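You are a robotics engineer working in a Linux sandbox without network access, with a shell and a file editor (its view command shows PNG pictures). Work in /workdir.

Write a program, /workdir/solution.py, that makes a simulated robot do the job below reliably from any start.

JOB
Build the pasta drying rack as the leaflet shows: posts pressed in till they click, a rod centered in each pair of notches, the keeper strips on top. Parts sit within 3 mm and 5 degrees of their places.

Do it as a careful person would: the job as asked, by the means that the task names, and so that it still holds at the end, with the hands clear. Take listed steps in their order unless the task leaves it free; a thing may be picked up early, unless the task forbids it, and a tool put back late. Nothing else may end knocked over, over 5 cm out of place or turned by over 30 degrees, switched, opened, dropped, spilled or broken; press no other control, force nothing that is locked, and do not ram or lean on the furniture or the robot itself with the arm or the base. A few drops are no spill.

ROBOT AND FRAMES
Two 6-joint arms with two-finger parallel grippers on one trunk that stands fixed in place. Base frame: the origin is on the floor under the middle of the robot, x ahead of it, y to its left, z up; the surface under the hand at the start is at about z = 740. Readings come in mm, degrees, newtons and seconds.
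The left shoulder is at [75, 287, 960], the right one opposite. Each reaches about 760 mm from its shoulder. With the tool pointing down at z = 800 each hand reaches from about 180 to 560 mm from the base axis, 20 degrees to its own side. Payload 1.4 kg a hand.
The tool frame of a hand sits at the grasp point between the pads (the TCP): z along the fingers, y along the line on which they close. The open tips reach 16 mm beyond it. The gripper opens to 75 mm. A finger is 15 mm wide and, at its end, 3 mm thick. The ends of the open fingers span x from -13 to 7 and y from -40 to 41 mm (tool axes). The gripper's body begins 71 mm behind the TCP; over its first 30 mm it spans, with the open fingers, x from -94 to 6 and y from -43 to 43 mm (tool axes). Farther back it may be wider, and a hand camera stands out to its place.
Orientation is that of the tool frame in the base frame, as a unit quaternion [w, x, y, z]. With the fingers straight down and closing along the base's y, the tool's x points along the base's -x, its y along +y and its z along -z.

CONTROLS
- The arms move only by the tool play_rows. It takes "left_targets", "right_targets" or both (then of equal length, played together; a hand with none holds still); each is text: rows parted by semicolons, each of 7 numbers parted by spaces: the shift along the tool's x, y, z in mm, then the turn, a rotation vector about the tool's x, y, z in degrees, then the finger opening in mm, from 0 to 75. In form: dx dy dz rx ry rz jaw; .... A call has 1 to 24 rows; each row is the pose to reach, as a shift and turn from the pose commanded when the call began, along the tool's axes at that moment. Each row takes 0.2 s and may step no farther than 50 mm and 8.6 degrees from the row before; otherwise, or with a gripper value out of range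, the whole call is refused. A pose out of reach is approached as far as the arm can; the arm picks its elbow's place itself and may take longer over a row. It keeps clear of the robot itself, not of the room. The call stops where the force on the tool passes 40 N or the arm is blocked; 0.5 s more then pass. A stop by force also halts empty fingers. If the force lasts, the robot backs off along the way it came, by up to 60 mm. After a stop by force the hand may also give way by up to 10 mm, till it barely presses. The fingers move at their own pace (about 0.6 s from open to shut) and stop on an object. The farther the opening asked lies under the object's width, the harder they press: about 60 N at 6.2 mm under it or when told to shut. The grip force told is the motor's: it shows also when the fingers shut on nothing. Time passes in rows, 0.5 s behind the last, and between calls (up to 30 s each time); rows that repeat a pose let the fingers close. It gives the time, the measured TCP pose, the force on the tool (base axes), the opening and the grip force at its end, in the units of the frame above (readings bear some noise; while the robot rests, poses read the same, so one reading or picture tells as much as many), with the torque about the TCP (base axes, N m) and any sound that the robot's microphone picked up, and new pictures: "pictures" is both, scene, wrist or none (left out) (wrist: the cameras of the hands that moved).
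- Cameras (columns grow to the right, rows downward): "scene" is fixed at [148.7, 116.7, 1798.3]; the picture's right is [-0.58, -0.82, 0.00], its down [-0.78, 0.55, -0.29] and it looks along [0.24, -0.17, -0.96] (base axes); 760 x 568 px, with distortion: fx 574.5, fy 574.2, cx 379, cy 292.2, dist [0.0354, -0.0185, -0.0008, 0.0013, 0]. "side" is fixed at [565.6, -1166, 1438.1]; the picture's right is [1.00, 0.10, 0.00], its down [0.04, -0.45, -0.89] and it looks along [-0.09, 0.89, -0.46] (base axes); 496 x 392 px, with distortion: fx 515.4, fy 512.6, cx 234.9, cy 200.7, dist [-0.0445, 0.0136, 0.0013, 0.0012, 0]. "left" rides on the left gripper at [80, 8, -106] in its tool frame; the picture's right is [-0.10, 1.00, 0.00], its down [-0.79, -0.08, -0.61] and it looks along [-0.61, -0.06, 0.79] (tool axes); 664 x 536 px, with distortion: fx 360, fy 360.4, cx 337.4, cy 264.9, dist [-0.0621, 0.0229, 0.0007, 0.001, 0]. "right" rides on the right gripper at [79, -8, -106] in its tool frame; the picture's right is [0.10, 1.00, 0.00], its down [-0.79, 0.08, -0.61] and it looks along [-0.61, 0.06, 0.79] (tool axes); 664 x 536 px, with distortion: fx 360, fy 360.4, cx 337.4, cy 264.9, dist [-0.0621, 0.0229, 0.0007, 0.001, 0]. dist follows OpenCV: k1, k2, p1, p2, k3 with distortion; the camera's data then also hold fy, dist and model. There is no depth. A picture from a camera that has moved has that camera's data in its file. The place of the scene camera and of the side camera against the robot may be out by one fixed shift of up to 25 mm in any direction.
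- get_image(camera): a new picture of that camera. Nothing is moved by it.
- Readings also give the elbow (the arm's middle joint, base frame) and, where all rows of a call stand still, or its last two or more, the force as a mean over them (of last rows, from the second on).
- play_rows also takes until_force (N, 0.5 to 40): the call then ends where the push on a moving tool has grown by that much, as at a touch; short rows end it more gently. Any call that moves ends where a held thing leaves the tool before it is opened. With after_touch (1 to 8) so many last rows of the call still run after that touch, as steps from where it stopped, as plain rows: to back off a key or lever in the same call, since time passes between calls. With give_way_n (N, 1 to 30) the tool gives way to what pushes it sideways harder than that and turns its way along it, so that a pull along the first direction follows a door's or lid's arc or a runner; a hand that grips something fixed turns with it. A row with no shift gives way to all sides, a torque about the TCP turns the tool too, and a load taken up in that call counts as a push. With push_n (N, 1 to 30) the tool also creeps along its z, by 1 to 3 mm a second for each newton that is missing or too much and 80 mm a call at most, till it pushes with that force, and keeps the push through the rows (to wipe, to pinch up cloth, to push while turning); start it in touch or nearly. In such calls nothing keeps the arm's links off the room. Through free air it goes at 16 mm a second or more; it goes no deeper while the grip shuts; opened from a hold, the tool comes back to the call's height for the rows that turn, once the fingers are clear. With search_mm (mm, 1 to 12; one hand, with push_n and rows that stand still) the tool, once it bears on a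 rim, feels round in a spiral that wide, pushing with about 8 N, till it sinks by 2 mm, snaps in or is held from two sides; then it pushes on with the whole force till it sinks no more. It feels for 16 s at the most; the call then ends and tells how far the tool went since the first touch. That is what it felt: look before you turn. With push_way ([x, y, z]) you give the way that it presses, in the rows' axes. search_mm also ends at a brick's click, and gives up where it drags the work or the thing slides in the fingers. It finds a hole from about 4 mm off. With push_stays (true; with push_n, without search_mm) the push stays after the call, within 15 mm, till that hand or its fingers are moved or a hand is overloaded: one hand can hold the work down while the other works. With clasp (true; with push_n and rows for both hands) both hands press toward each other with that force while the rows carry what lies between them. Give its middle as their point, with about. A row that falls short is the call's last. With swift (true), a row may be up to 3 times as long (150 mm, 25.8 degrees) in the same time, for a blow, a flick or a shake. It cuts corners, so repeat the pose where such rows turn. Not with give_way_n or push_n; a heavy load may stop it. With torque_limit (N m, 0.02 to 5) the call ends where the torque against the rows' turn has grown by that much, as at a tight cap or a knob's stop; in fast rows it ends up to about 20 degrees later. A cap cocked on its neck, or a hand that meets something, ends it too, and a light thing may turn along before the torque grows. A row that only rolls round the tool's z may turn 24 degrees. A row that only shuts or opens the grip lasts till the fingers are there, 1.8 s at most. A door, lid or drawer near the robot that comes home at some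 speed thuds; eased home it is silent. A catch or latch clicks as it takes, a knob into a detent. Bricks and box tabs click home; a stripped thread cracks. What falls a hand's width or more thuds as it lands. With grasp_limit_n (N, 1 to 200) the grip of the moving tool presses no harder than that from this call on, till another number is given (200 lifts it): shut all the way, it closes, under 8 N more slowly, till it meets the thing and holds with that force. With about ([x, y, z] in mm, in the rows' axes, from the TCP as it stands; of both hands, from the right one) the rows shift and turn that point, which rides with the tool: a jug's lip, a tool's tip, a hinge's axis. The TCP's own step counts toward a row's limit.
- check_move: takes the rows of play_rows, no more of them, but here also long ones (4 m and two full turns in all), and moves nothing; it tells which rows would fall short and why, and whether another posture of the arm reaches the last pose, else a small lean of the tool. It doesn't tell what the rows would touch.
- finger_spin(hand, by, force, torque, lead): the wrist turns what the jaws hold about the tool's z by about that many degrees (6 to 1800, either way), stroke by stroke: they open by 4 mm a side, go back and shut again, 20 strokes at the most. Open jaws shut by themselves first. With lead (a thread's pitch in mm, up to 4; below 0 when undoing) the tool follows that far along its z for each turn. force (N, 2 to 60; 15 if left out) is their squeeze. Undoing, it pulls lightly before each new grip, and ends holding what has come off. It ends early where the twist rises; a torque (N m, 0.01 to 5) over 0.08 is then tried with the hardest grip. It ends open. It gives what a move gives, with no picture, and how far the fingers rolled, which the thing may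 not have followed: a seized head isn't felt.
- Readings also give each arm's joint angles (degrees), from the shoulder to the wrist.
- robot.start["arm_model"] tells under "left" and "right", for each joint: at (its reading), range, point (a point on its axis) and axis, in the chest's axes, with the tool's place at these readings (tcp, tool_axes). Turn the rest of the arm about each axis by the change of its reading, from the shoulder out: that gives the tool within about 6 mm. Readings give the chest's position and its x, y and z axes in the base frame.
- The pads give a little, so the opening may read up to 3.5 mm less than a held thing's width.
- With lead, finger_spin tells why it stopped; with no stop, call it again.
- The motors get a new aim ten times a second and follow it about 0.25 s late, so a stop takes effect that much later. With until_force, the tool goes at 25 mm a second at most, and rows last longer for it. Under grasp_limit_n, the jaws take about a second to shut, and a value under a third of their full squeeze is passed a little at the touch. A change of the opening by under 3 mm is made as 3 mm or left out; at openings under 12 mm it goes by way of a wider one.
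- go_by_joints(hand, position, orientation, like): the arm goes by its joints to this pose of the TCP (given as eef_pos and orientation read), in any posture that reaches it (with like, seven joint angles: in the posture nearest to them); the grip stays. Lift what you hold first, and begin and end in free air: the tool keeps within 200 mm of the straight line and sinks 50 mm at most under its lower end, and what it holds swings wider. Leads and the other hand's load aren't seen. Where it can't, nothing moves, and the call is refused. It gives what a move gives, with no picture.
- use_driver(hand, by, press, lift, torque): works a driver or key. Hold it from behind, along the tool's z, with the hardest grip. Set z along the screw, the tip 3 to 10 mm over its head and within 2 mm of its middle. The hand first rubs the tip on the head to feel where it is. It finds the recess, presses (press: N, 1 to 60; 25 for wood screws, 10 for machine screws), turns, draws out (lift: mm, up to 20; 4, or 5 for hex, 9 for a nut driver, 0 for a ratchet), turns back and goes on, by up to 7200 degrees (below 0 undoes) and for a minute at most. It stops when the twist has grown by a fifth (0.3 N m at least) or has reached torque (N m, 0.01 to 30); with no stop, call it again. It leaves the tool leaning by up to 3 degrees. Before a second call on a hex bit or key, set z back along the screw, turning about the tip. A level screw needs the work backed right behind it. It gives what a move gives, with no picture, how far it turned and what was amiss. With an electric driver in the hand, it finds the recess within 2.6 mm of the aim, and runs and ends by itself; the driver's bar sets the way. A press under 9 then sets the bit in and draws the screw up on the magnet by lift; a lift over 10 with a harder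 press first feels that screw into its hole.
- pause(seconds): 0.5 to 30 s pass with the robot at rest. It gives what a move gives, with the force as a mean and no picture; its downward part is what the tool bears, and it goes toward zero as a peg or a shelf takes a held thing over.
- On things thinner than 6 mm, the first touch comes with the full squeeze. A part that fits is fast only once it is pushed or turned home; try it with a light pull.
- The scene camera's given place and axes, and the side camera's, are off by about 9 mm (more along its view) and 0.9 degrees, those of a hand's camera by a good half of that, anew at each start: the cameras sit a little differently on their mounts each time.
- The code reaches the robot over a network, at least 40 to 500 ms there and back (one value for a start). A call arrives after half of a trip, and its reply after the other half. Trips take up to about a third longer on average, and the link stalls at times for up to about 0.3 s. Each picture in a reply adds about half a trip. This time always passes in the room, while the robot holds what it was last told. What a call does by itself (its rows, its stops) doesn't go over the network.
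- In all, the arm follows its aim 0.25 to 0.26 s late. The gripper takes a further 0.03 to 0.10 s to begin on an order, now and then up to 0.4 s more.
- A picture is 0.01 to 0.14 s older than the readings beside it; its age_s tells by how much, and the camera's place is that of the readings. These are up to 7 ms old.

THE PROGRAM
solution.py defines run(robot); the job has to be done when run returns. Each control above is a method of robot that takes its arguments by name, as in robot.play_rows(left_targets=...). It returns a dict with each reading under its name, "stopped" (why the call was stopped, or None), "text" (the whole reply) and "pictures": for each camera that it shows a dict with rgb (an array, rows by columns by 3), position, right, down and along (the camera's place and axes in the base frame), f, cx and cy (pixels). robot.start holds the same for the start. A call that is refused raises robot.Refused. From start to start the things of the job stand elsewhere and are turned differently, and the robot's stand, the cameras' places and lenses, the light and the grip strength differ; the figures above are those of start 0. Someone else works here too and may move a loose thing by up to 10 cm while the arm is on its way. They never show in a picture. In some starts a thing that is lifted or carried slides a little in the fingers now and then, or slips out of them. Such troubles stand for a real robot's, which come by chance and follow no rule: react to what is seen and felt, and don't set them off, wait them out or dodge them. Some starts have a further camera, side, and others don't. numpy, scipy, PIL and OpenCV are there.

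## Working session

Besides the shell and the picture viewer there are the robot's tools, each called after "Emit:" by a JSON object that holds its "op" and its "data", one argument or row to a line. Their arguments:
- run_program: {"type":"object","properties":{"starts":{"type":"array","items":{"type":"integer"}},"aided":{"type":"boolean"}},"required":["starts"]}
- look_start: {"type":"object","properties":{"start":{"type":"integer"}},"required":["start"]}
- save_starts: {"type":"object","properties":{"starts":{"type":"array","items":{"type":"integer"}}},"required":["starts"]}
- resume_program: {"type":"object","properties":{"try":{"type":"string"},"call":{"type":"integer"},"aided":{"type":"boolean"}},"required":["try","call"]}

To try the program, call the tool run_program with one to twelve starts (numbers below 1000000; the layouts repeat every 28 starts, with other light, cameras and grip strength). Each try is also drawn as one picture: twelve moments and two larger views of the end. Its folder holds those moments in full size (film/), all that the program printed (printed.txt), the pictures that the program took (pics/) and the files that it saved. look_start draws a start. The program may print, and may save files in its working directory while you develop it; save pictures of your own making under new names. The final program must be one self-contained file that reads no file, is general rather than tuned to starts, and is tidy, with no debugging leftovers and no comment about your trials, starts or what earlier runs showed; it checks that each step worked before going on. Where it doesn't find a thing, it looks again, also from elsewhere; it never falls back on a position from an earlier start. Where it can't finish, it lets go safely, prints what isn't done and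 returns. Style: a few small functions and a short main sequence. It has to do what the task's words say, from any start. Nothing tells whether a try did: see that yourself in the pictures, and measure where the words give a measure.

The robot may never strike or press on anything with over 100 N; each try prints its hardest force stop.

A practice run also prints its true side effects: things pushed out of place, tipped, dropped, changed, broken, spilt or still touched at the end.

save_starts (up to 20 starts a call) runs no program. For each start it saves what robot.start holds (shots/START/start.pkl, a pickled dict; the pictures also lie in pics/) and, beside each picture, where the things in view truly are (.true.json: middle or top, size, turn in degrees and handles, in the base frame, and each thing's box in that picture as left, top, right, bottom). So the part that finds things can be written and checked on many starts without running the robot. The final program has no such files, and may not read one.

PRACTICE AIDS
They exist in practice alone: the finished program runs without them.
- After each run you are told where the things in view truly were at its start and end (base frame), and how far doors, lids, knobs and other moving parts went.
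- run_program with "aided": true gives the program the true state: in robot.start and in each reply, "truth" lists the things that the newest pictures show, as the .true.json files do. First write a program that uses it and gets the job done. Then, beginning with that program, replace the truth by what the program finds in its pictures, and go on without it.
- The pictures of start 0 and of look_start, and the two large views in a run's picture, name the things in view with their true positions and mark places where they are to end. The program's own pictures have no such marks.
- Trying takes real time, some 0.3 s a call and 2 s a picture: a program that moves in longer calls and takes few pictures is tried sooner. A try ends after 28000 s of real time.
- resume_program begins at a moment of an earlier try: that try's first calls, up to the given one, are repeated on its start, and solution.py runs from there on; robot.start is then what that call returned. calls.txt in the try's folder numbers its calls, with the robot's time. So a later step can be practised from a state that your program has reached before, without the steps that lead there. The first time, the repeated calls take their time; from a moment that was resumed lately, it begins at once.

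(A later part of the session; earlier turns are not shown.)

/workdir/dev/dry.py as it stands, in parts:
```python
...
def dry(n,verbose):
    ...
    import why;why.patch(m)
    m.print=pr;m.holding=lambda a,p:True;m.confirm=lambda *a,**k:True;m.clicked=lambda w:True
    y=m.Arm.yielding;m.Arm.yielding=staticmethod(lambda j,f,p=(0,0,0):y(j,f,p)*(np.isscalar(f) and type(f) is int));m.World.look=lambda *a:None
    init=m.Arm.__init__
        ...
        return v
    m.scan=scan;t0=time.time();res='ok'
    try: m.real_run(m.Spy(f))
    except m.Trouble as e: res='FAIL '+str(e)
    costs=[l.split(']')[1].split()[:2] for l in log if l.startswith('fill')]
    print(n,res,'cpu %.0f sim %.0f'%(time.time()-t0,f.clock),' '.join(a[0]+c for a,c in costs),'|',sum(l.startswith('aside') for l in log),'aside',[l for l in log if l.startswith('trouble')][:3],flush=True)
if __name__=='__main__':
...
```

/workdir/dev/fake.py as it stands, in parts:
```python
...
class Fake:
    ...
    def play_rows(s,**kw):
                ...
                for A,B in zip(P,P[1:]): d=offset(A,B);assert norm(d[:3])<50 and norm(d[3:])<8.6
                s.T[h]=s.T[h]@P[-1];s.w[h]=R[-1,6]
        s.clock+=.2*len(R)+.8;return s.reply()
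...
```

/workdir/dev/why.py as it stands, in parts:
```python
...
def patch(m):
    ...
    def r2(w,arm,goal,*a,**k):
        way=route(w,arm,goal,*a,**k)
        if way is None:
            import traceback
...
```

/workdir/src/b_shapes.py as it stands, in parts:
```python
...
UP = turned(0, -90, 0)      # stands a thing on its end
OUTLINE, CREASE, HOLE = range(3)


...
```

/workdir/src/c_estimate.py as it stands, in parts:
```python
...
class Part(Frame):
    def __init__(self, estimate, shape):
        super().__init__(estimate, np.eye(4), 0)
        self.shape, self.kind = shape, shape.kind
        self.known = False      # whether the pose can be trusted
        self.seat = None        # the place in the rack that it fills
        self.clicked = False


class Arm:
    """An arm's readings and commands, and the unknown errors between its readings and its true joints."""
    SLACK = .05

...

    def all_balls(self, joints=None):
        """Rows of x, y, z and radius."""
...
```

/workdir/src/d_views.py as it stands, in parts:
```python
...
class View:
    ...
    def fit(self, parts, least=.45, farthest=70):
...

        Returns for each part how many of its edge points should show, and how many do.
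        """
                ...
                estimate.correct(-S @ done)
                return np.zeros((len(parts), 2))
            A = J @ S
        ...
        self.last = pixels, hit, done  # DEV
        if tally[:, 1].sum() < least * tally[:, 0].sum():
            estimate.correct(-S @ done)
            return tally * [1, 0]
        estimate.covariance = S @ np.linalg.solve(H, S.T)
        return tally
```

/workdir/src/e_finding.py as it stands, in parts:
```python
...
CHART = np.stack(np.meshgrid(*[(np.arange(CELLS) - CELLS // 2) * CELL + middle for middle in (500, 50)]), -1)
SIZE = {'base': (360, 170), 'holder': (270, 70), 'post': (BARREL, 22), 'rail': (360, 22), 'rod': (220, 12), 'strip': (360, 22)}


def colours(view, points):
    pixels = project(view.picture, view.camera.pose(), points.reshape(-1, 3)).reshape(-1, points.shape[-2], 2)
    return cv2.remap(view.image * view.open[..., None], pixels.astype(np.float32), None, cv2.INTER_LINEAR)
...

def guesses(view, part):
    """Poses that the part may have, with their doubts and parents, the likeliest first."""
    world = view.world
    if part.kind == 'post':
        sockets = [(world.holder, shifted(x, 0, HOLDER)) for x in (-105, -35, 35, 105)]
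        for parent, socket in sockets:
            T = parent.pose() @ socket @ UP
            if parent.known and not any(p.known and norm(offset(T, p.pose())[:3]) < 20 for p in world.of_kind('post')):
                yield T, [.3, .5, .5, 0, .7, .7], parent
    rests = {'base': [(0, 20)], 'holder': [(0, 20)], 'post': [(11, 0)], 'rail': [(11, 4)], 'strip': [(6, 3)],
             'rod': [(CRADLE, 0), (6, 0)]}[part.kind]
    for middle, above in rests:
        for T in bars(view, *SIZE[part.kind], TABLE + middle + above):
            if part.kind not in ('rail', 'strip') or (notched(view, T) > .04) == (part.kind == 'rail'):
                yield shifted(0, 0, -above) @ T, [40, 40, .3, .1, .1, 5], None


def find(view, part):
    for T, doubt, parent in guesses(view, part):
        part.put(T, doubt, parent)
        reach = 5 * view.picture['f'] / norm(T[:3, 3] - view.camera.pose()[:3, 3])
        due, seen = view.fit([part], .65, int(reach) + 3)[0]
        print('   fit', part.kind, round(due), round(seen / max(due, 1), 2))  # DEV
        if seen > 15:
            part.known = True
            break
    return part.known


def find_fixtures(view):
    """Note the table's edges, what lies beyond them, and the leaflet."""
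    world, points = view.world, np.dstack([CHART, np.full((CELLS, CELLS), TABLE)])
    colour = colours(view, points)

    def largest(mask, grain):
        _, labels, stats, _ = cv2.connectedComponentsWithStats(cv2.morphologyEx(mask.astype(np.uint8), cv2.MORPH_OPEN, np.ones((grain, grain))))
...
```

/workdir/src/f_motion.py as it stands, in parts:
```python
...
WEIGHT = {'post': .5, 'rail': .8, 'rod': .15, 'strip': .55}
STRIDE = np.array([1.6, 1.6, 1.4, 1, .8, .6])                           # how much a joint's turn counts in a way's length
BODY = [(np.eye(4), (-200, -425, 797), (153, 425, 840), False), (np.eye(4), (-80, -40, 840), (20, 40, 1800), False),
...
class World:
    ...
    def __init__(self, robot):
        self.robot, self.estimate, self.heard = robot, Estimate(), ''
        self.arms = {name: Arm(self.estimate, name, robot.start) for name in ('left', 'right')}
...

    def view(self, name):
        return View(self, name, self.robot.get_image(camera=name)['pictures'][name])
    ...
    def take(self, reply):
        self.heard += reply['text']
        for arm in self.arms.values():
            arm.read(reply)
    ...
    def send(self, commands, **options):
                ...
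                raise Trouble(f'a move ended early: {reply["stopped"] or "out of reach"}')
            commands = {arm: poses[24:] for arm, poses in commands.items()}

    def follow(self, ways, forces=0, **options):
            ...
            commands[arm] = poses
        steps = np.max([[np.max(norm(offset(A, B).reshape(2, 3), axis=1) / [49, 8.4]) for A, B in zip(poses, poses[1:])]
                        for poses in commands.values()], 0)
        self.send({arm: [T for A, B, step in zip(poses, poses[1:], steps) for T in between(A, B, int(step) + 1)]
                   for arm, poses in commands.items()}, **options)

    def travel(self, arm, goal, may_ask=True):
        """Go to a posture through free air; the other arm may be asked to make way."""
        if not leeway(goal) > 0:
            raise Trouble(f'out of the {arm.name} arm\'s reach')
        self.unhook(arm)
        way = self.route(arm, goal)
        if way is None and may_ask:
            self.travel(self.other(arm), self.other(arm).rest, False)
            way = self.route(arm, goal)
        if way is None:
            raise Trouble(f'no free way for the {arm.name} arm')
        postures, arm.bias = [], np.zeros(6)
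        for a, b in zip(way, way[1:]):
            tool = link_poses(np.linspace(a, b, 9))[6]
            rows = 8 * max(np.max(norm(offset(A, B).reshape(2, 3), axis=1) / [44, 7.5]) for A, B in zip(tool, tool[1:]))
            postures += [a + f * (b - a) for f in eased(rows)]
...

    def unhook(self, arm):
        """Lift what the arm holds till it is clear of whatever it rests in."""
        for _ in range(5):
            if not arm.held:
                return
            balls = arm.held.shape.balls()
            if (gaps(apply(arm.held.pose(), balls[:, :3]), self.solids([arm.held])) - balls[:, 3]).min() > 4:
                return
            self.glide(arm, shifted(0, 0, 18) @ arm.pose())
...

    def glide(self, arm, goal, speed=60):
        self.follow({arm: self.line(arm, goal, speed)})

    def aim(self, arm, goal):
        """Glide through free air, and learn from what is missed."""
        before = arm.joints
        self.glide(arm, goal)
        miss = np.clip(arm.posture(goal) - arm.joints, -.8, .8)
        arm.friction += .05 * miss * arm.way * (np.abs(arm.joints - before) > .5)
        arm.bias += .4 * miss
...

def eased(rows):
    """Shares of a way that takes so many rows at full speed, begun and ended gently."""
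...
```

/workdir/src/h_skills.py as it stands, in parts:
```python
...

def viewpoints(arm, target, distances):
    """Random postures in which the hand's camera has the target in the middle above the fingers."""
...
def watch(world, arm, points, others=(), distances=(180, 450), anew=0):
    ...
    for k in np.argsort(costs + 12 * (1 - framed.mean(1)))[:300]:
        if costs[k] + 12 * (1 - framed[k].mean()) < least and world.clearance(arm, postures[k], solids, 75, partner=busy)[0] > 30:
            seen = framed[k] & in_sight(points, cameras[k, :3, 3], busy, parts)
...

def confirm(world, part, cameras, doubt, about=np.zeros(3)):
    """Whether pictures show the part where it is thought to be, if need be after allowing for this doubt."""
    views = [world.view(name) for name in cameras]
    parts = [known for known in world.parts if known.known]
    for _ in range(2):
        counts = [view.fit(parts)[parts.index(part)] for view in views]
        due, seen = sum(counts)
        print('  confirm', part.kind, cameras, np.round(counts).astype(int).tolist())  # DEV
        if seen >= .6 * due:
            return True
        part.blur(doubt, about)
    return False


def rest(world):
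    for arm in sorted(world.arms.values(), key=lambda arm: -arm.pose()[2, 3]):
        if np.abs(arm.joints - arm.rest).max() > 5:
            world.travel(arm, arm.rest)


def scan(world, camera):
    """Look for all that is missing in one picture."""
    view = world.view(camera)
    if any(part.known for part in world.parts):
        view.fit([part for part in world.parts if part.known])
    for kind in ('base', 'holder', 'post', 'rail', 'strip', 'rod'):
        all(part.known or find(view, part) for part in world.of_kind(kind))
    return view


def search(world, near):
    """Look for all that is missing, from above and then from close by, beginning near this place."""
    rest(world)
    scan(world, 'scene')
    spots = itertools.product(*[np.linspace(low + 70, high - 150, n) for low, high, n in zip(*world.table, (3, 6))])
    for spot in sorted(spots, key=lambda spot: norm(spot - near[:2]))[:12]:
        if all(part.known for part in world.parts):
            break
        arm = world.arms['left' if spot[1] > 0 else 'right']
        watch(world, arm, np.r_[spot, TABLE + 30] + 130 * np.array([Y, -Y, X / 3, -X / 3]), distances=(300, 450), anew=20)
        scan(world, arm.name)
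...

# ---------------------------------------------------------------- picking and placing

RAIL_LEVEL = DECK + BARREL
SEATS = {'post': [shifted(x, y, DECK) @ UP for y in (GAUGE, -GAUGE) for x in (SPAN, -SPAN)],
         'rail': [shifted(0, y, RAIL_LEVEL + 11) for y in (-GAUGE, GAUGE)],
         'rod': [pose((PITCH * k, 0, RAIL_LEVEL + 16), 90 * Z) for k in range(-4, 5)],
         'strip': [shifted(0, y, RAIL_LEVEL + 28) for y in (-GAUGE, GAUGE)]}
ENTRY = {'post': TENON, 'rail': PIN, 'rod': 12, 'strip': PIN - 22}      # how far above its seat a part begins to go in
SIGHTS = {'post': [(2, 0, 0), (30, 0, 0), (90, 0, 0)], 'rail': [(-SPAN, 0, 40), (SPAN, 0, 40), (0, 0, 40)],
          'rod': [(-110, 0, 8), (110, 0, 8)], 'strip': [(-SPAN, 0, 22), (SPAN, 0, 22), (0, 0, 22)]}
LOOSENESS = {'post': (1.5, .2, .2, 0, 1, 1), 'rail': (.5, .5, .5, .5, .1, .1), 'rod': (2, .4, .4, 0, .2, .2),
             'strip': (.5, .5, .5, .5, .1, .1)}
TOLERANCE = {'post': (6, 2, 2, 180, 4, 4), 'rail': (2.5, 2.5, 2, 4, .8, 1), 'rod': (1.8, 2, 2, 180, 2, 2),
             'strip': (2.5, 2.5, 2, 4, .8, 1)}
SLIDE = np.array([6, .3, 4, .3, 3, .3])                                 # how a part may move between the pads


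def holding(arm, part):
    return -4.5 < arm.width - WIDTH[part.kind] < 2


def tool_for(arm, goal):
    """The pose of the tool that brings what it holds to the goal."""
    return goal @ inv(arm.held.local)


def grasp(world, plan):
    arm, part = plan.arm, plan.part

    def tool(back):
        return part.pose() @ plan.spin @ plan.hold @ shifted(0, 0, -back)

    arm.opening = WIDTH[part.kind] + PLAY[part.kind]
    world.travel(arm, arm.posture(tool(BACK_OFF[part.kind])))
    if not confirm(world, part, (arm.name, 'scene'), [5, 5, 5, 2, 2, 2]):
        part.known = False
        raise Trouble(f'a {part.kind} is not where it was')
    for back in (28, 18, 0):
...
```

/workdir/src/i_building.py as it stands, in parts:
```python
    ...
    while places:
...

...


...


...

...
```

View /workdir/pics/m.png

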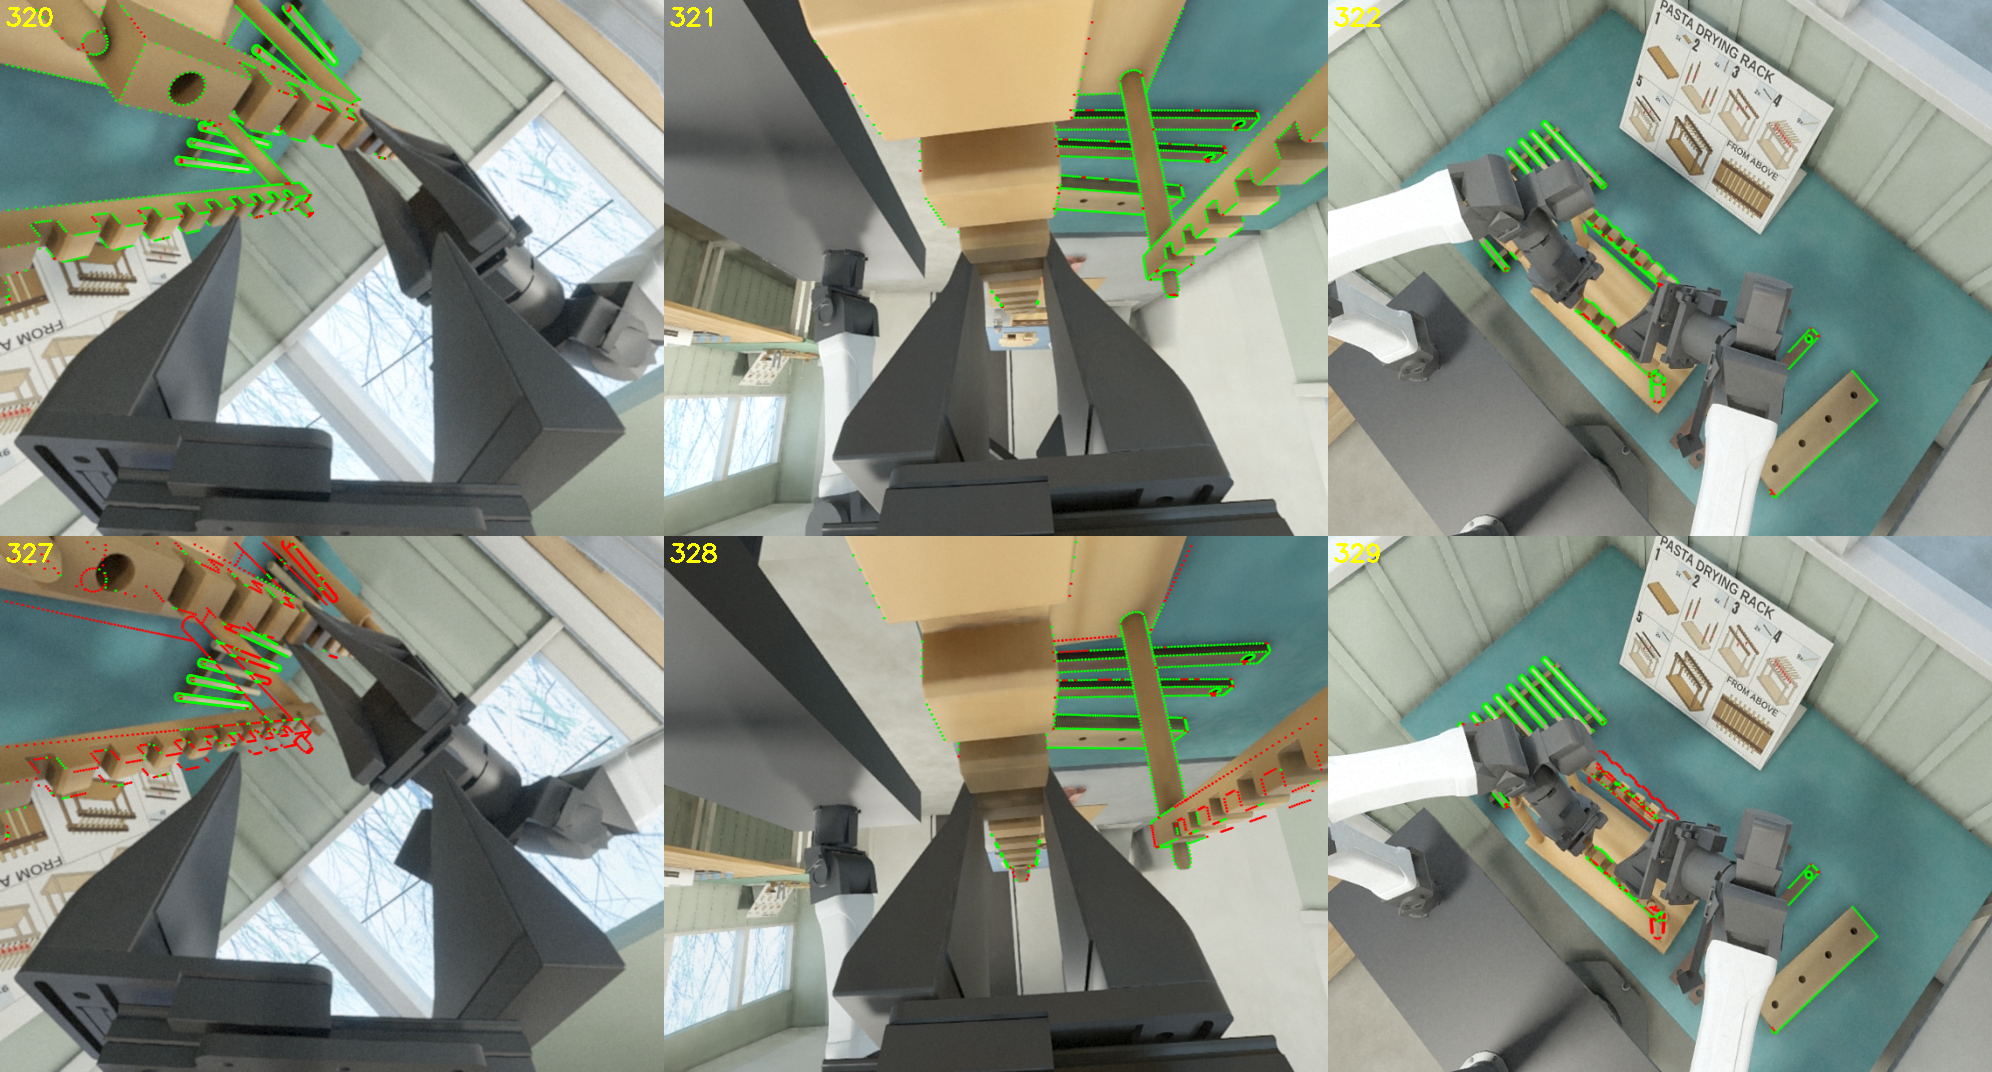

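```bash
cd /workdir/dev; cat > a.py <<'E'
from ed import *
# ---- arm
sub('src/c_estimate.py','''    def all_balls(self, joints=None):''','''    def bulk(self, postures, opening=None, cargo=True):
        """The same for the arm together with what it holds."""
        middles, radii = self.balls(postures, opening or max(self.width, self.opening))
        if cargo and self.held:
            balls = self.held.shape.balls()
            carried = self.shoulder.local @ link_poses(postures)[6] @ self.held.local
            middles, radii = np.concatenate([middles, apply(carried, balls[:, :3])], 1), np.r_[radii, balls[:, 3]]
        return middles, radii

    def all_balls(self, joints=None):''')
sub('src/c_estimate.py','''        super().__init__(estimate, np.eye(4), 0)
''','''        super().__init__(estimate, turned(0, 0, 90), 0)
''')
sub('src/c_estimate.py','''        self.clicked = False
''','''        self.clicked = False

    def lose(self):
        self.put(self.pose(), 0, None if isinstance(self.parent, Arm) else self.parent)
        self.known = False
''')
# ---- motion
F='src/f_motion.py'
sub(F,"self.robot, self.estimate, self.heard = robot, Estimate(), ''","self.robot, self.estimate, self.clicks = robot, Estimate(), 0")
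sub(F,"        self.heard += reply['text']\n","        self.clicks += reply['text'].count('snap')\n")
redef(F,'look','')
redef(F,'clearance','''
    def clearance(self, arm, postures, solids=None, opening=None, cargo=True, partner=None, spare=0):
        """How far the arm, and what it holds, stays from everything in these postures.

        partner gives balls to keep clear of in place of the other arm as it stands.
        """
        postures = np.atleast_2d(postures)
        middles, radii = arm.bulk(postures, opening, cargo)
        as_read, sizes = arm.balls(postures - arm.errors[:6], opening, arm.root)
        clear = np.minimum(gaps(middles, self.solids([arm.held]) if solids is None else solids) - spare, gaps(middles, BODY))
        clear = np.minimum((clear - radii).min(1), (gaps(as_read, BODY) - sizes).min(1) - 12)
        others = self.other(arm).all_balls() if partner is None else partner
        for k, balls in enumerate(middles):
            own = cdist(balls[FIRST_OF_HAND + 2:], balls[:FIRST_OF_WRIST]) - radii[FIRST_OF_HAND + 2:, None] - radii[:FIRST_OF_WRIST]
            other = cdist(balls, others[:, :3]) - radii[:, None] - others[:, 3]
            clear[k] = min(clear[k], own.min() - 10, other.min(initial=np.inf) - 25)
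        return clear
''')
redef(F,'route','''
    def route(self, arm, goal, spare, tries):
        """Postures by which the arm gets to the goal without touching anything, or None."""
        ends, solids = np.array([arm.joints, goal]), self.solids([arm.held])
        at_ends = self.clearance(arm, ends, solids, spare=spare) - 2

        def free(a, b):
            way = np.linspace(a, b, int(norm((b - a) * STRIDE) / 3) + 2)
            need = np.minimum(18, (at_ends + (.6 + spare / 25) * cdist(way * STRIDE, ends * STRIDE)).min(1))
            return all((self.clearance(arm, way[k::4], solids, spare=spare) >= need[k::4]).all() for k in range(min(4, len(way))))

        def nearest(tree, posture):
            return min(tree, key=lambda way: norm((way[-1] - posture) * STRIDE))

        def shortened(way):
            last = next(k for k in range(len(way) - 1, 0, -1) if k == 1 or free(way[0], way[k]))
            return [way[0]] + (way[last:] if last == len(way) - 1 else shortened(way[last:]))

        if free(*ends):
            return list(ends)
        trees = [[end] for end in ends[:, None].tolist()]
        for k in range(tries):
            lure = ends[0] + RANDOM.uniform() * (goal - ends[0]) + RANDOM.normal(0, RANDOM.uniform(10, 60), 6)
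            lure = ends[k % 2] - [0, 40, 0, -10, 0, 0] if k < 4 else lure       # first try going over the top
            way = nearest(trees[k % 2], lure)
            step = way[-1] + unit((lure - way[-1]) * STRIDE) / STRIDE * RANDOM.uniform(8, 35)
            step = np.clip(step, JOINT_LOW + 4, JOINT_HIGH - 4)
            if free(np.array(way[-1]), step):
                trees[k % 2].append(way + [step])
                back = nearest(trees[1 - k % 2], step)
                if free(step, np.array(back[-1])):
                    way = list(np.array(way + [step] + back[::-1]))
                    return shortened(way[::-1] if k % 2 else way)

    def paced(self, arm, a, b):
        """Postures from a to b, a row each. The wrist trails, so the less room there is, the slower."""
        shares = np.linspace(0, 1, int(norm((b - a) * STRIDE) / 3) + 2)
        way = a + np.outer(shares, b - a)
        middles, radii = arm.bulk(way[1:])
        speed = np.clip((gaps(middles, self.solids([arm.held])) - radii).min(1) / 80, .25, .9)
        rows = np.r_[0, np.cumsum(row_counts(link_poses(way)[6]) / speed + 1e-6)]
        return a + np.outer(np.interp(eased(rows[-1]), rows / rows[-1], shares), b - a)
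''')
sub(F,'''        steps = np.max([[np.max(norm(offset(A, B).reshape(2, 3), axis=1) / [49, 8.4]) for A, B in zip(poses, poses[1:])]
                        for poses in commands.values()], 0)
''','''        steps = np.max([row_counts(poses) for poses in commands.values()], 0)
''')
sub(F,'''def eased(rows):''','''def row_counts(poses):
    """How many rows each step from pose to pose takes at the least."""
    return np.array([np.max(norm(offset(A, B).reshape(2, 3), axis=1) / [49, 8.4]) for A, B in zip(poses, poses[1:])])


def eased(rows):''')
sub(F,'''            commands = {arm: poses[24:] for''','''            if any(arm.held and arm.width < EMPTY for arm in commands):
                raise Trouble('a part has slipped out')
            commands = {arm: poses[24:] for''')
sub(F,'''STRIDE = np''','''EMPTY = 5                                                               # jaws shut further than this hold nothing
STRIDE = np''')
redef(F,'travel','''
    def travel(self, arm, goal, may_ask=True):
        """Go to a posture through free air; the other arm may be asked to make way."""
        if not leeway(goal) > 0:
            raise Trouble(f'out of the {arm.name} arm\\'s reach')
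        self.unhook(arm)
        way = self.route(arm, goal, 22, 150) or self.route(arm, goal, 0, 1200)
        if way is None and may_ask:
            self.travel(self.other(arm), self.other(arm).rest, False)
            way = self.route(arm, goal, 0, 2400)
        if way is None:
            raise Trouble(f'no free way for the {arm.name} arm')
        arm.bias = np.zeros(6)
        self.follow({arm: np.vstack([self.paced(arm, a, b) for a, b in zip(way, way[1:])] + [goal])})
''')
redef(F,'unhook','''
    def unhook(self, arm):
        """Lift what the arm holds till it is clear of whatever it rests in."""
        for _ in range(4 if arm.held else 0):
            balls = arm.held.shape.balls()
            if (gaps(apply(arm.held.pose(), balls[:, :3]), self.solids([arm.held])) - balls[:, 3]).min() < 12:
                self.glide(arm, shifted(0, 0, 18) @ arm.pose())
''')
redef(F,'line','')
redef(F,'glide','''
    def glide(self, arm, goal, speed=60):
        """Go straight toward a pose of the tool, as far as the arm reaches."""
        A, d = arm.pose(), offset(arm.pose(), goal)
        shares = eased(5 * max(norm(d[:3]), 4 * norm(d[3:])) / speed)
        postures = np.r_[[arm.joints], arm.posture(np.array([A @ pose(d[:3] * f, d[3:] * f) for f in shares]))]
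        postures = postures[np.minimum.accumulate(leeway(postures)) > min(0, leeway(arm.joints)) - 2]
        self.follow({arm: np.r_[postures[1:], postures[-1:]]})
''')
sub(F,'miss = np.clip(arm.posture(goal) - arm.joints, -.8, .8)','miss = np.clip(np.nan_to_num(arm.posture(goal) - arm.joints), -.8, .8)')
# ---- finding
F='src/e_finding.py'
redef(F,'guesses','''
def guesses(view, part):
    """Groups of poses that the part may have, with their doubt and parent, the likeliest first."""
    world = view.world
    if part.pose()[2, 3] > 0:
        yield [part.pose()], [3, 3, 3, 0, 1, 1] if part.kind in ('post', 'rod') else [3, 3, .5, .3, .2, 1], part.parent
    if part.kind == 'post':
        sockets = [(world.holder, shifted(x, 0, HOLDER) @ UP) for x in (-105, -35, 35, 105)]
        for parent, socket in sockets + [(world.base, seat) for seat in SEATS['post']]:
            T = parent.pose() @ socket
            if parent.known and not any(p.known and norm(offset(T, p.pose())[:3]) < 20 for p in world.of_kind('post')):
                yield [T], [.3 if parent is world.holder else 2, .5, .5, 0, .7, .7], parent
    for middle, above in RESTS[part.kind]:
        for T in bars(view, *SIZE[part.kind], TABLE + middle + above):
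            T = shifted(0, 0, -above) @ T
            T = T if T[:3, 0] @ part.pose()[:3, 0] > 0 else T @ turned(0, 0, 180)
            poses = [T @ turned(0, 0, way) @ shifted(-BARREL / 2, 0, 0) for way in (0, 180)] if part.kind == 'post' else [T]
            if part.kind not in ('rail', 'strip') or (notched(view, shifted(0, 0, above) @ T) > .04) == (part.kind == 'rail'):
                yield poses, [40, 40, .3, .1, .1, 5], None
''')
redef(F,'find','''
def find(view, part):
    last = part.pose(), 0, part.parent

    def fit(T, least):
        part.put(T, doubt, parent)
        reach = 5 * view.picture['f'] / norm(T[:3, 3] - view.camera.pose()[:3, 3])
        due, seen = view.fit([part], least, int(reach) + 3)[0][0]
        print('   fit', part.kind, round(due), round(seen / max(due, 1), 2))  # DEV
        return seen / max(due, 25)

    for poses, doubt, parent in guesses(view, part):
        part.known = fit(max(poses, key=lambda T: fit(T, 2)) if poses[1:] else poses[0], .65) >= .65
        if part.known:
            return True
        part.put(*last)
    return False
''')
sub(F,'''def colours(view''','''def colours(view''')
sub(F,"""'strip': (360, 22)}
""","""'strip': (360, 22)}
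RESTS = {'base': [(0, 20)], 'holder': [(0, 20)],    # heights of a lying part's origin, and from there to its outline
         'post': [(11, 0), (DECK + 11, 0)], 'rail': [(11, 4), (CRADLE + 17, 4)], 'strip': [(6, 3)],
         'rod': [(CRADLE, 0), (6, 0), (DECK + 6, 0)]}
""")
F='src/d_views.py'
sub(F,'''        Returns for each part how many of its edge points should show, and how many do.''','''        Returns for each part how many of its edge points should show and how many do, and whether that was enough.''')
sub(F,'                return np.zeros((len(parts), 2))','                return np.zeros((len(parts), 2)), False')
sub(F,'            return tally * [1, 0]','            return tally, False')
sub(F,'''solve(H, S.T)
        return tally''','''solve(H, S.T)
        return tally, True''')
sub(F,'if tally[:, 1].sum() < least * tally[:, 0].sum():','if tally[:, 1].sum() < least * max(tally[:, 0].sum(), 25):')
# seats move to the models
s=open('/workdir/src/h_skills.py').read();a=s.index('RAIL_LEVEL = ');b=s.index('ENTRY = ');seats=s[a:b]
open('/workdir/src/h_skills.py','w').write(s[:a]+s[b:])
sub('src/b_shapes.py','OUTLINE, CREASE, HOLE = range(3)\n',seats+'OUTLINE, CREASE, HOLE = range(3)\n')
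E
python a.py; cat > ../src/h_looking.py <<'E'


# ---------------------------------------------------------------- looking

NUDGE = np.array([1, 1, 0, 0, 0, .3])       # how a thing that stands on the table may shift


E
python - <<'E'
s=open('/workdir/src/h_skills.py').read()
a=s.index('def viewpoints');b=s.index('def confirm')
open('/workdir/src/h_looking.py','a').write(s[a:b]+'''def confirm(world, part, cameras, doubt, about=np.zeros(3)):
    """Whether pictures show the part and the rack where they are thought to be, if need be after allowing for more doubt."""
    views, parts = [world.view(name) for name in cameras], world.known()
    rack = [other is not part and world.base in (other, other.parent) for other in parts]
    for times in (1, 2, 0):
        counts = [tally * [1, enough] for tally, enough in (view.fit(parts) for view in views)]
        tally = np.sum(counts, 0)
        shown, stands = [seen >= .6 * due - 10 for due, seen in (tally[parts.index(part)], tally[rack].sum(0))]
        print('  confirm', part.kind, cameras, np.round(counts)[:, parts.index(part)].astype(int).tolist(), tally[rack].sum(0).round())  # DEV
        if shown and stands:
            break
        part.blur(np.multiply(doubt, times * (not shown)), about)
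        world.base.blur(5 * NUDGE * times * (not stands))
    if not stands:
        world.base.lose()
    return shown


def rest(world):
    for arm in sorted(world.arms.values(), key=lambda arm: -arm.pose()[2, 3]):
        if np.abs(arm.joints - arm.rest).max() > 5:
            world.travel(arm, arm.rest)


def scan(world, camera):
    """Correct the estimate by a picture, and look in it for all that is missing."""
    view = world.view(camera)
    if world.known():
        view.fit(world.known())
    for kind in ('base', 'holder', 'post', 'rail', 'strip', 'rod'):
        all(part.known or find(view, part) for part in world.of_kind(kind))
    return view


def search(world, near):
    """Look for all that is missing, from above and then from close by, beginning near this place."""
    rest(world)
    scan(world, 'scene')
    spots = itertools.product(*[np.linspace(low + 70, high - 150, n) for low, high, n in zip(*world.table, (3, 6))])
    for spot in sorted(spots, key=lambda spot: norm(spot - near[:2]))[:12]:
        if world.known() == world.parts:
            break
        arm = world.arms['left' if spot[1] > 0 else 'right']
        arm = world.other(arm) if arm.held else arm
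        watch(world, arm, np.r_[spot, TABLE + 30] + 130 * np.array([Y, -Y, X / 3, -X / 3]), distances=(300, 450), anew=20)
        scan(world, arm.name)


def review(world):
    """Look from above whether the loose things still lie where they did, and find those that do not."""
    rest(world)
    parts = world.known()
    for part, (due, seen) in zip(parts, world.view('scene').fit(parts)[0]):
        if seen < .55 * due - 10 and part.seat is None and part.parent not in world.arms.values():
            print('  gone', part.kind, round(due), round(seen))  # DEV
            part.lose()
    missing = [part for part in world.parts if not part.known]
    if missing:
        search(world, missing[0].pose()[:3, 3])


def survey(world):
    """Move the arms aside, find everything, and learn the arms' errors from views of it."""
    world.fixtures['unseen'] = np.eye(4), (170, -1500, 0), (1500, 1500, TABLE + 265)
    for arm in world.arms.values():
        world.anchor(arm)
        world.follow({arm: [arm.joints - [0, 22, 0, 0, 0, 0]]})
    rest(world)
    overview = scan(world, 'scene')
    find_fixtures(overview)
    if all(part.known for part in [world.base, *world.of_kind('post')]):
        del world.fixtures['unseen']
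    middle = world.base.pose()[:3, 3] if world.base.known else np.r_[world.table.mean(0), TABLE]
    for arm in world.arms.values():
        for x, y in ((-60, 60), (-60, 130), (-150, 0), (0, 280), (-60, 200)):
            watch(world, arm, middle[None] + (x, y * arm.side, 35), distances=(230, 380), anew=70)
            scan(world, arm.name)
        world.travel(arm, arm.rest)
    find_fixtures(overview)
    if world.known() != world.parts:
        search(world, middle - 300 * X)
    world.fixtures.pop('unseen', None)
    rods, T = cradle(world)
    for x in (-75, 75) if rods else ():
        world.fixtures['batten', x] = T, (x - 12, -165, -CRADLE), (x + 12, 165, -4)
''')
open('/workdir/src/h_skills.py','w').write('''

# ---------------------------------------------------------------- picking and placing

# For each kind of part, in its own axes: how far above its seat it begins to go in, the points that do, the points to
# watch meanwhile, and how it may lie in its seat.
Fit = namedtuple('Fit', 'entry ends sights looseness')
FITS = {'post': Fit(TENON, [(-TENON, 0, 0)], [(2, 0, 0), (30, 0, 0), (90, 0, 0)], (1.5, .2, .2, 0, 1, 1)),
        'rail': Fit(PIN, [(-SPAN, 0, 0), (SPAN, 0, 0)], [(-SPAN, 0, 40), (SPAN, 0, 40), (0, 0, 40)], (.5, .5, .5, .5, .1, .1)),
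        'rod': Fit(12, [(-GAUGE, 0, 0), (GAUGE, 0, 0)], [(-110, 0, 8), (110, 0, 8)], (2, .4, .4, 0, .2, .2)),
        'strip': Fit(PIN - 22, [(-SPAN, 0, 0), (SPAN, 0, 0)], [(-SPAN, 0, 22), (SPAN, 0, 22), (0, 0, 22)], (.5, .5, .5, .5, .1, .1))}
HOVER = 25                                  # a part is brought to this far above its entry
SLIDE = np.array([6, .3, 4, .3, 3, .3])     # how a part may move between the pads


def tool_for(arm, goal):
    """The pose of the tool that brings what it holds to the goal."""
    return goal @ inv(arm.held.local)


def misfit(part, T):
    """How far the part's ends are from where they would be in this pose: to the side, and in height."""
    ends = FITS[part.kind].ends
    miss = min((apply(part.pose(), ends) - apply(T, ends[::way]) for way in (1, -1)), key=norm)
    return norm(miss[:, :2], axis=1).max(), miss[:, 2].max()


def sits(world, part, seat):
    T = world.base.pose() @ seat
    aside, height = misfit(part, T)
    upright = part.kind == 'rod' or part.pose()[2, :3] @ T[2, :3] > .997
    print('  sits', part.kind, round(aside, 2), round(height, 2), upright)  # DEV
    return part.known and upright and aside < 2.2 and abs(height) < (5 if part.kind == 'post' and not part.clicked else 2.2)


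def grasp(world, plan):
    arm, part = plan.arm, plan.part

    def tool(back):
        return part.pose() @ plan.spin @ plan.hold @ shifted(0, 0, -back)

    arm.opening = WIDTH[part.kind] + PLAY[part.kind]
    world.travel(arm, arm.posture(tool(BACK_OFF[part.kind])))
    if not confirm(world, part, (arm.name, 'scene'), [5, 5, 5, 2, 2, 2]):
        part.lose()
        raise Trouble(f'a {part.kind} is not where it was')
    for back in (28, 18, 0):
        world.aim(arm, tool(back))
    if norm(offset(tool(0), arm.pose())[:3]) > 2:
        world.aim(arm, tool(0))
    print('  grasp miss', offset(tool(0), arm.pose()))  # DEV
    if norm(offset(tool(0), arm.pose())[1:3]) < 5:
        world.jaws(arm, 0)
    print('  shut', offset(tool(0), arm.pose()), arm.width)  # DEV
    if not -4.5 < arm.width - WIDTH[part.kind] < 2:
        let_go(world, arm, part)
        part.blur([3, 3, 3, 2, 2, 2])
        raise Trouble(f'missed a {part.kind}')


def pick(world, plan):
    arm, part = plan.arm, plan.part
    grasp(world, plan)
    meant = arm.pose() @ inv(plan.hold)
    miss = offset(meant, part.pose() @ plan.spin)
    part.put(meant @ pose(miss[:3] * [1, 0, 1], miss[3:] * Y), [1, .3, .7, 0, 0, 0], arm)
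    part.blur([0, 0, 0, .3, .5, .3], inv(part.local)[:3, 3])
    arm.held, part.seat = part, None
    world.glide(arm, shifted(0, 0, LIFT) @ arm.pose(), 70)
    inspect(world, arm, .2, (arm.name, 'scene'))


def let_go(world, arm, part):
    arm.held, arm.bias = None, np.zeros(6)
    world.jaws(arm, WIDTH[part.kind] + PLAY[part.kind])
    world.glide(arm, arm.pose() @ shifted(0, 0, -BACK_OFF[part.kind]), 70)


def inspect(world, arm, share, cameras=None):
    """See how the part lies in the hand, allowing for that share of a slide."""
    part = arm.held
    grip = inv(part.local)[:3, 3]
    if part.kind == 'post' and arm.width < 15 and grip[0] < BARREL:     # it has slid till the fingers hold its pin
        part.local, share = part.local @ shifted(grip[0] - BARREL - PIN / 2, 0, 0), 2
        grip = inv(part.local)[:3, 3]
    part.blur(np.maximum(share * SLIDE, [2, 0, 0, 0, 0, 0]), grip)
    shown = confirm(world, part, cameras or (world.other(arm).name, arm.name, 'scene'), SLIDE, grip)
    print('  in hand', inv(part.local)[:3, 3], inv(part.local)[:3, 2], arm.width)  # DEV
    if not world.base.known:
        raise Trouble('the base has moved')
    return shown


def insert(world, arm, goal):
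    """Lower the part into its seat; the goal is given in the base's axes."""
    part, entry = arm.held, FITS[arm.held.kind].entry

    def place(height=0):
        return shifted(*aside, height) @ world.base.pose() @ goal

    def lower(height, speed):
        world.glide(arm, tool_for(arm, place(height)), speed)
        print('  down', height, np.round(misfit(part, place()), 2), arm.force)  # DEV
        return misfit(part, place())[1] < max(height, 0) + 5.5

    aside = np.zeros(2)
    world.travel(arm, arm.posture(tool_for(arm, place(entry + HOVER))))
    for attempt in range(10):
        world.base.blur(NUDGE * (3 if attempt else .5))
        inspect(world, arm, .5 if attempt else .15)
        aside = RANDOM.normal(0, .2 * attempt, 2) * (part.kind != 'rod')
        for height in (15, 9, 4, 9, 4, 9, 4):
            world.aim(arm, tool_for(arm, place(entry + height)))
            off = misfit(part, place())[0]
            if height == 4 and off < 1.3 or height == 9 and off > 6:
                break
        print('  over', np.round(misfit(part, place()), 2), offset(place(), part.pose())[3:])  # DEV
        if off < 3 and lower(entry - 9, 25) and lower(-1.5, 35) and inspect(world, arm, .1):
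            if max(misfit(part, world.base.pose() @ goal)) < (5 if part.kind == 'post' else 4):
                return
        world.glide(arm, shifted(0, 0, entry + 18 - (part.pose() - place())[2, 3]) @ arm.pose())
    raise Trouble(f'a {part.kind} does not go in')


def install(world, plan, seat):
    """Carry the part to its seat, with the other hand looking on, and see that it sits."""
    arm, part, eye = plan.arm, plan.part, world.other(plan.arm)
    goal = inv(world.base.pose()) @ plan.goal
    watch(world, eye, apply(world.base.pose() @ seat, FITS[part.kind].sights), plan.postures)
    if not arm.held:
        pick(world, plan)
    insert(world, arm, goal)
    along = offset(world.base.pose() @ goal, part.pose())[0] * (part.kind in ('post', 'rod'))
    part.put(world.base.pose() @ goal @ shifted(along, 0, 0), FITS[part.kind].looseness, world.base)
    let_go(world, arm, part)
    if not confirm(world, part, (eye.name, arm.name, 'scene'), [5, 5, 5, 0, 3, 3]):
        part.lose()
    if not sits(world, part, seat):
        raise Trouble(f'a {part.kind} does not sit right')
    part.seat = seat


def press(world, post):
    """Take the post from above and press it in, harder and harder, till it clicks."""
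    if post.clicked:
        return
    plans = [plan_grip(world, arm, post, (178, 170), post.pose(), True) for arm in world.arms.values()]
    if not any(plans):
        raise Trouble('no way to press a post')
    plan = min(filter(None, plans), key=lambda plan: plan.cost)
    arm, eye = plan.arm, world.other(plan.arm)
    watch(world, eye, apply(post.pose(), FITS['post'].sights), plan.postures)
    grasp(world, plan)
    clicks, posture = world.clicks, arm.joints
    print('press', arm.name, round(plan.cost, 1), utmost(posture), plan.hold[:3, 2])  # DEV
    try:
        for force in np.linspace(0, min(38, 1.2 * utmost(posture)), 7)[1:]:
            world.follow({arm: [posture] * 3}, [force - 3, force, force])
            print('  press', force, arm.force, world.clicks, (arm.pose() - arm.shoulder.local @ link_poses(posture)[6])[:3, 3])  # DEV
            if world.clicks > clicks:
                break
        world.follow({arm: [posture] * 3}, [force / 2, 0, 0])
    finally:
        post.clicked = world.clicks > sum(other.clicked for other in world.of_kind('post'))
        post.put(post.pose() @ shifted(offset(post.local, post.seat)[0] * post.clicked, 0, 0), (.5, .2, .2, 0, .5, .5), world.base)
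        world.base.blur(NUDGE)
        let_go(world, arm, post)
    confirm(world, post, (eye.name, arm.name, 'scene'), [3, 1, 1, 0, 1, 1])
    print('  pressed', offset(world.base.pose() @ post.seat, post.pose()))  # DEV
    if not post.clicked:
        raise Trouble('a post does not click')


def lay_down(world, plan):
    arm, part = plan.arm, plan.part
    if world.clearance(arm, plan.postures, [], cargo=False).min() < 25:
        world.travel(world.other(arm), world.other(arm).rest)
    if not arm.held:
        pick(world, plan)
    world.travel(arm, arm.posture(tool_for(arm, shifted(0, 0, 30) @ plan.goal)))
    inspect(world, arm, .2, (arm.name, 'scene'))
    world.aim(arm, tool_for(arm, shifted(0, 0, 12) @ plan.goal))
    world.glide(arm, tool_for(arm, shifted(0, 0, -2) @ plan.goal), 30)
    miss = offset(plan.goal, part.pose())
    part.put(plan.goal @ pose(miss[:3] * [1, 1, 0], miss[3:] * Z), [1.5, 1.5, .5, .3, .2, .5])
    let_go(world, arm, part)
    if not confirm(world, part, (arm.name, 'scene'), [5, 5, 2, 1, 1, 3]):
        part.lose()
''')
from ed import *
sub('src/f_motion.py','    def view(self, name):','''    def known(self):
        return [part for part in self.parts if part.known]

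    def view(self, name):''')
F='src/i_building.py'
s=open('/workdir/'+F).read()
s=s.replace("ENTRY['post'] + 25","TENON + HOVER").replace("ENTRY[part.kind] + 25","FITS[part.kind].entry + HOVER").replace("ENTRY[kind] + 25","FITS[kind].entry + HOVER")
open('/workdir/'+F,'w').write(s)
redef(F,'pull','''
def pull(world, goal):
    """Slide the base to the goal, with a hand low on each of its two posts."""
    posts = sorted((post for post in world.of_kind('post') if post.seat is not None), key=lambda post: -post.pose()[1, 3])
    plans = [plan_grip(world, arm, post, (50, 70, 90, 110), goal @ post.local) for arm, post in zip(world.arms.values(), posts)]
    if not all(plans):
        raise Trouble('no way to take hold of the base')
    print('pull', [(round(p.cost, 1), p.hold[:3, 3].round(), p.hold[:3, 2].round(2)) for p in plans])  # DEV
    rest(world)
    gripping, before = [], world.base.pose()
    try:
        for plan in plans:
            grasp(world, plan)
            gripping.append(plan)
        grips = {arm: inv(before) @ arm.pose() for arm in world.arms.values()}
        steps = int(norm(offset(before, goal)[:3]) / 20) + 2
        for way in np.r_[between(before, goal, 3 * steps), [goal] * 3].reshape(-1, 3, 4, 4):
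            world.follow({arm: arm.posture(way @ grip) for arm, grip in grips.items()}, 2)
            for arm, grip in grips.items():
                arm.bias += .6 * (arm.posture(way[-1] @ grip) - arm.joints)
            world.base.put(way[-1], 8 * NUDGE + [0, 0, .2, .1, .1, 0])
            print('  pulling', [(arm.pose() - way[-1] @ grip)[:3, 3] for arm, grip in grips.items()])  # DEV
    finally:
        for plan in gripping:
            plan.arm.bias = np.zeros(6)
        world.follow({arm: [arm.joints] * 2 for arm in world.arms.values()})
        for plan in gripping:
            let_go(world, plan.arm, plan.part)
    for part, cameras in ((world.base, ('scene', 'left', 'right')), *zip(posts, (['left'], ['right']))):
        if not confirm(world, part, cameras, 10 * NUDGE if part is world.base else [3, 0, 0, 0, 1, 1]):
            part.lose()
    print('pulled', offset(goal, world.base.pose()))  # DEV
''')
sub(F,'''    goal, in_the_way = berth(world)
''','''    review(world)
    goal, in_the_way = berth(world)
''')
redef(F,'recover','''
def recover(world):
    """After a step that failed: find out what the hands hold and where everything is."""
    for arm in world.arms.values():
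        if arm.held and arm.width < EMPTY:
            arm.held.lose()
            arm.held = None
    if world.known() != world.parts:
        review(world)
    for part in world.parts:
        if part.seat is not None and not sits(world, part, part.seat):
            part.seat = None
''')
redef(F,'persist','''
def persist(world, step, *arguments, tries=6):
    """Try a step till it works; tells whether it did."""
    for attempt in range(tries):
        try:
            if attempt or world.known() != world.parts:
                recover(world)
            step(world, *arguments)
            return True
        except (Trouble, world.robot.Refused) as trouble:
            print(f'{step.__name__}: {trouble}')
    return False


def audit(world, kind):
    """Look from both hands whether the parts of this kind still sit in their places."""
    seated = [part for part in world.of_kind(kind) if part.seat is not None]
    for part in seated:
        part.blur(FITS[kind].looseness)
    for arm in world.arms.values():
        watch(world, arm, apply(world.base.pose(), [(x * arm.side, y, RAIL_LEVEL) for x in (0, SPAN) for y in (-110, 110)]))
        parts = world.known()
        for part, (due, seen) in zip(parts, world.view(arm.name).fit(parts)[0]):
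            if part in seated and seen < .5 * due - 10:
                print('  audit', part.kind, round(due), round(seen))  # DEV
                part.lose()
    recover(world)


def complete(world, kind):
    """Fill all seats of a kind and see that they are; tells whether that worked."""
    for _ in range(3):
        filled = [persist(world, fill, kind, seat) for seat in empty_seats(world, kind)]
        if not all(filled) or not all(persist(world, press, post) for post in world.of_kind('post')):
            return False
        persist(world, audit, kind)
        if not empty_seats(world, kind):
            return True
    return False


def withdraw(world):
    """Put down whatever the hands hold, and move them clear."""
    for arm in world.arms.values():
        if arm.held and not set_aside(world, arm.held, []):
            balls = arm.held.shape.balls()
            world.glide(arm, shifted(0, 0, TABLE - (apply(arm.held.pose(), balls[:, :3])[:, 2] - balls[:, 3]).min()) @ arm.pose(), 40)
            arm.held.put(arm.held.pose(), 5)
            let_go(world, arm, arm.held)
    rest(world)
''')
open('/workdir/src/z_main.py','w').write('''

def build(world):
    """The leaflet's steps in their order, as far as they work."""
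    for seat in SEATS['post'][:2]:
        if not persist(world, fill, 'post', seat):
            return
    for post in world.of_kind('post'):
        if post.seat is not None:
            persist(world, press, post, tries=1)
    persist(world, bring_base_near)
    all(complete(world, kind) for kind in SEATS)


def run(robot):
    world = World(robot)
    try:
        survey(world)
        build(world)
    except (Trouble, robot.Refused) as trouble:
        print(trouble)
    persist(world, withdraw)
    undone = [f'{len(empty_seats(world, kind))} {kind}s to place' for kind in SEATS if empty_seats(world, kind)]
    undone += ['posts to press in'] * (not all(post.clicked for post in world.of_kind('post')))
    print('Not done: ' + ', '.join(undone) if undone else 'The rack is built.')
''')
sub('dev/wrap.py','''def run(robot):
    t = time.time()
    try:
        real_run(Spy(robot))
    finally:
        pickle.dump(LOG, open('log.pkl', 'wb'))
        print('calls', len(LOG), 'real', round(time.time() - t), 'cpu', round(time.process_time()))''','''def run(robot):
    global print
    import builtins
    t, spy, out, lines = time.time(), Spy(robot), open('dev.txt', 'w'), []

    def print(*a):
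        lines.append(' '.join(map(str, a)))
        out.write(f'[{len(LOG) - 1} {spy.clock:.0f}] ' + lines[-1] + '\\n')
    try:
        real_run(spy)
    except Exception:
        print(traceback.format_exc()[-700:])
    finally:
        out.close()
        pickle.dump(LOG, open('log.pkl', 'wb'))
        builtins.print(lines[-1], '| troubles', sum(':' in l for l in lines[:-1]), 'real', round(time.time() - t), 'cpu', round(time.process_time()))''')
s=open('/workdir/dev/dry.py').read()
s=s.replace("m.holding=lambda a,p:True;","").replace("m.clicked=lambda w:True","m.review=m.rest;m.audit=lambda *a:None").replace(";m.World.look=lambda *a:None","")
s=s.replace("    m.scan=scan;","""    def grasp(w,plan,g=m.grasp): f.grip=m.WIDTH[plan.part.kind]-1;g(w,plan)
    m.grasp=grasp
    def fol(w,ways,forces=0,g=m.World.follow):
        g(w,ways,forces)
        if np.ndim(forces) and forces[-1]>9: w.clicks+=1
    m.World.follow=fol
    m.scan=scan;""")
s=s.replace("    try: m.real_run(m.Spy(f))\n    except m.Trouble as e: res='FAIL '+str(e)\n","    m.real_run(m.Spy(f));res=log[-1]\n").replace("l.startswith('trouble')][:3]","':' in l][:3]")
open('/workdir/dev/dry.py','w').write(s)
sub('dev/fake.py',"s.w[h]=R[-1,6]","s.w[h]=R[-1,6] or s.grip")
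sub('dev/why.py',"if way is None:","if way is None and not a[0]:")
E
export OMP_NUM_THREADS=1 OPENBLAS_NUM_THREADS=1; ./mk.sh;  (timeout 500 python dry.py 8 11 1 18 | cut -c1-330) & (timeout 500 python dry.py 10 16 7 17| cut -c1-330); wait
```

```text
1705 ../solution.py
8 The rack is built. cpu 50 sim 973 r3.3 r1.0 r2.9 r1.1 l3.8 l2.2 l1.6 l1.5 l1.4 l1.4 l1.4 l1.5 l1.5 l1.5 l1.8 r4.3 r2.0 | 2 aside []Traceback (most recent call last):
  File "/workdir/dev/dry.py", line 42, in <module>
    for n in [int(a) for a in sys.argv[1:] if a!='-v']: dry(n,v)
                                                        ~~~^^^^^
  File "/workdir/dev/dry.py", line 38, in dry
    costs=[l.split(']')[1].split()[:2] for l in log if l.startswith('fill')]
           ~~~~~~~~~~~~^^^
IndexError: list index out of range
Traceback (most recent call last):
  File "/workdir/dev/dry.py", line 42, in <module>
    for n in [int(a) for a in sys.argv[1:] if a!='-v']: dry(n,v)
                                                        ~~~^^^^^
  File "/workdir/dev/dry.py", line 38, in dry
    costs=[l.split(']')[1].split()[:2] for l in log if l.startswith('fill')]
           ~~~~~~~~~~~~^^^
IndexError: list index out of range
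```

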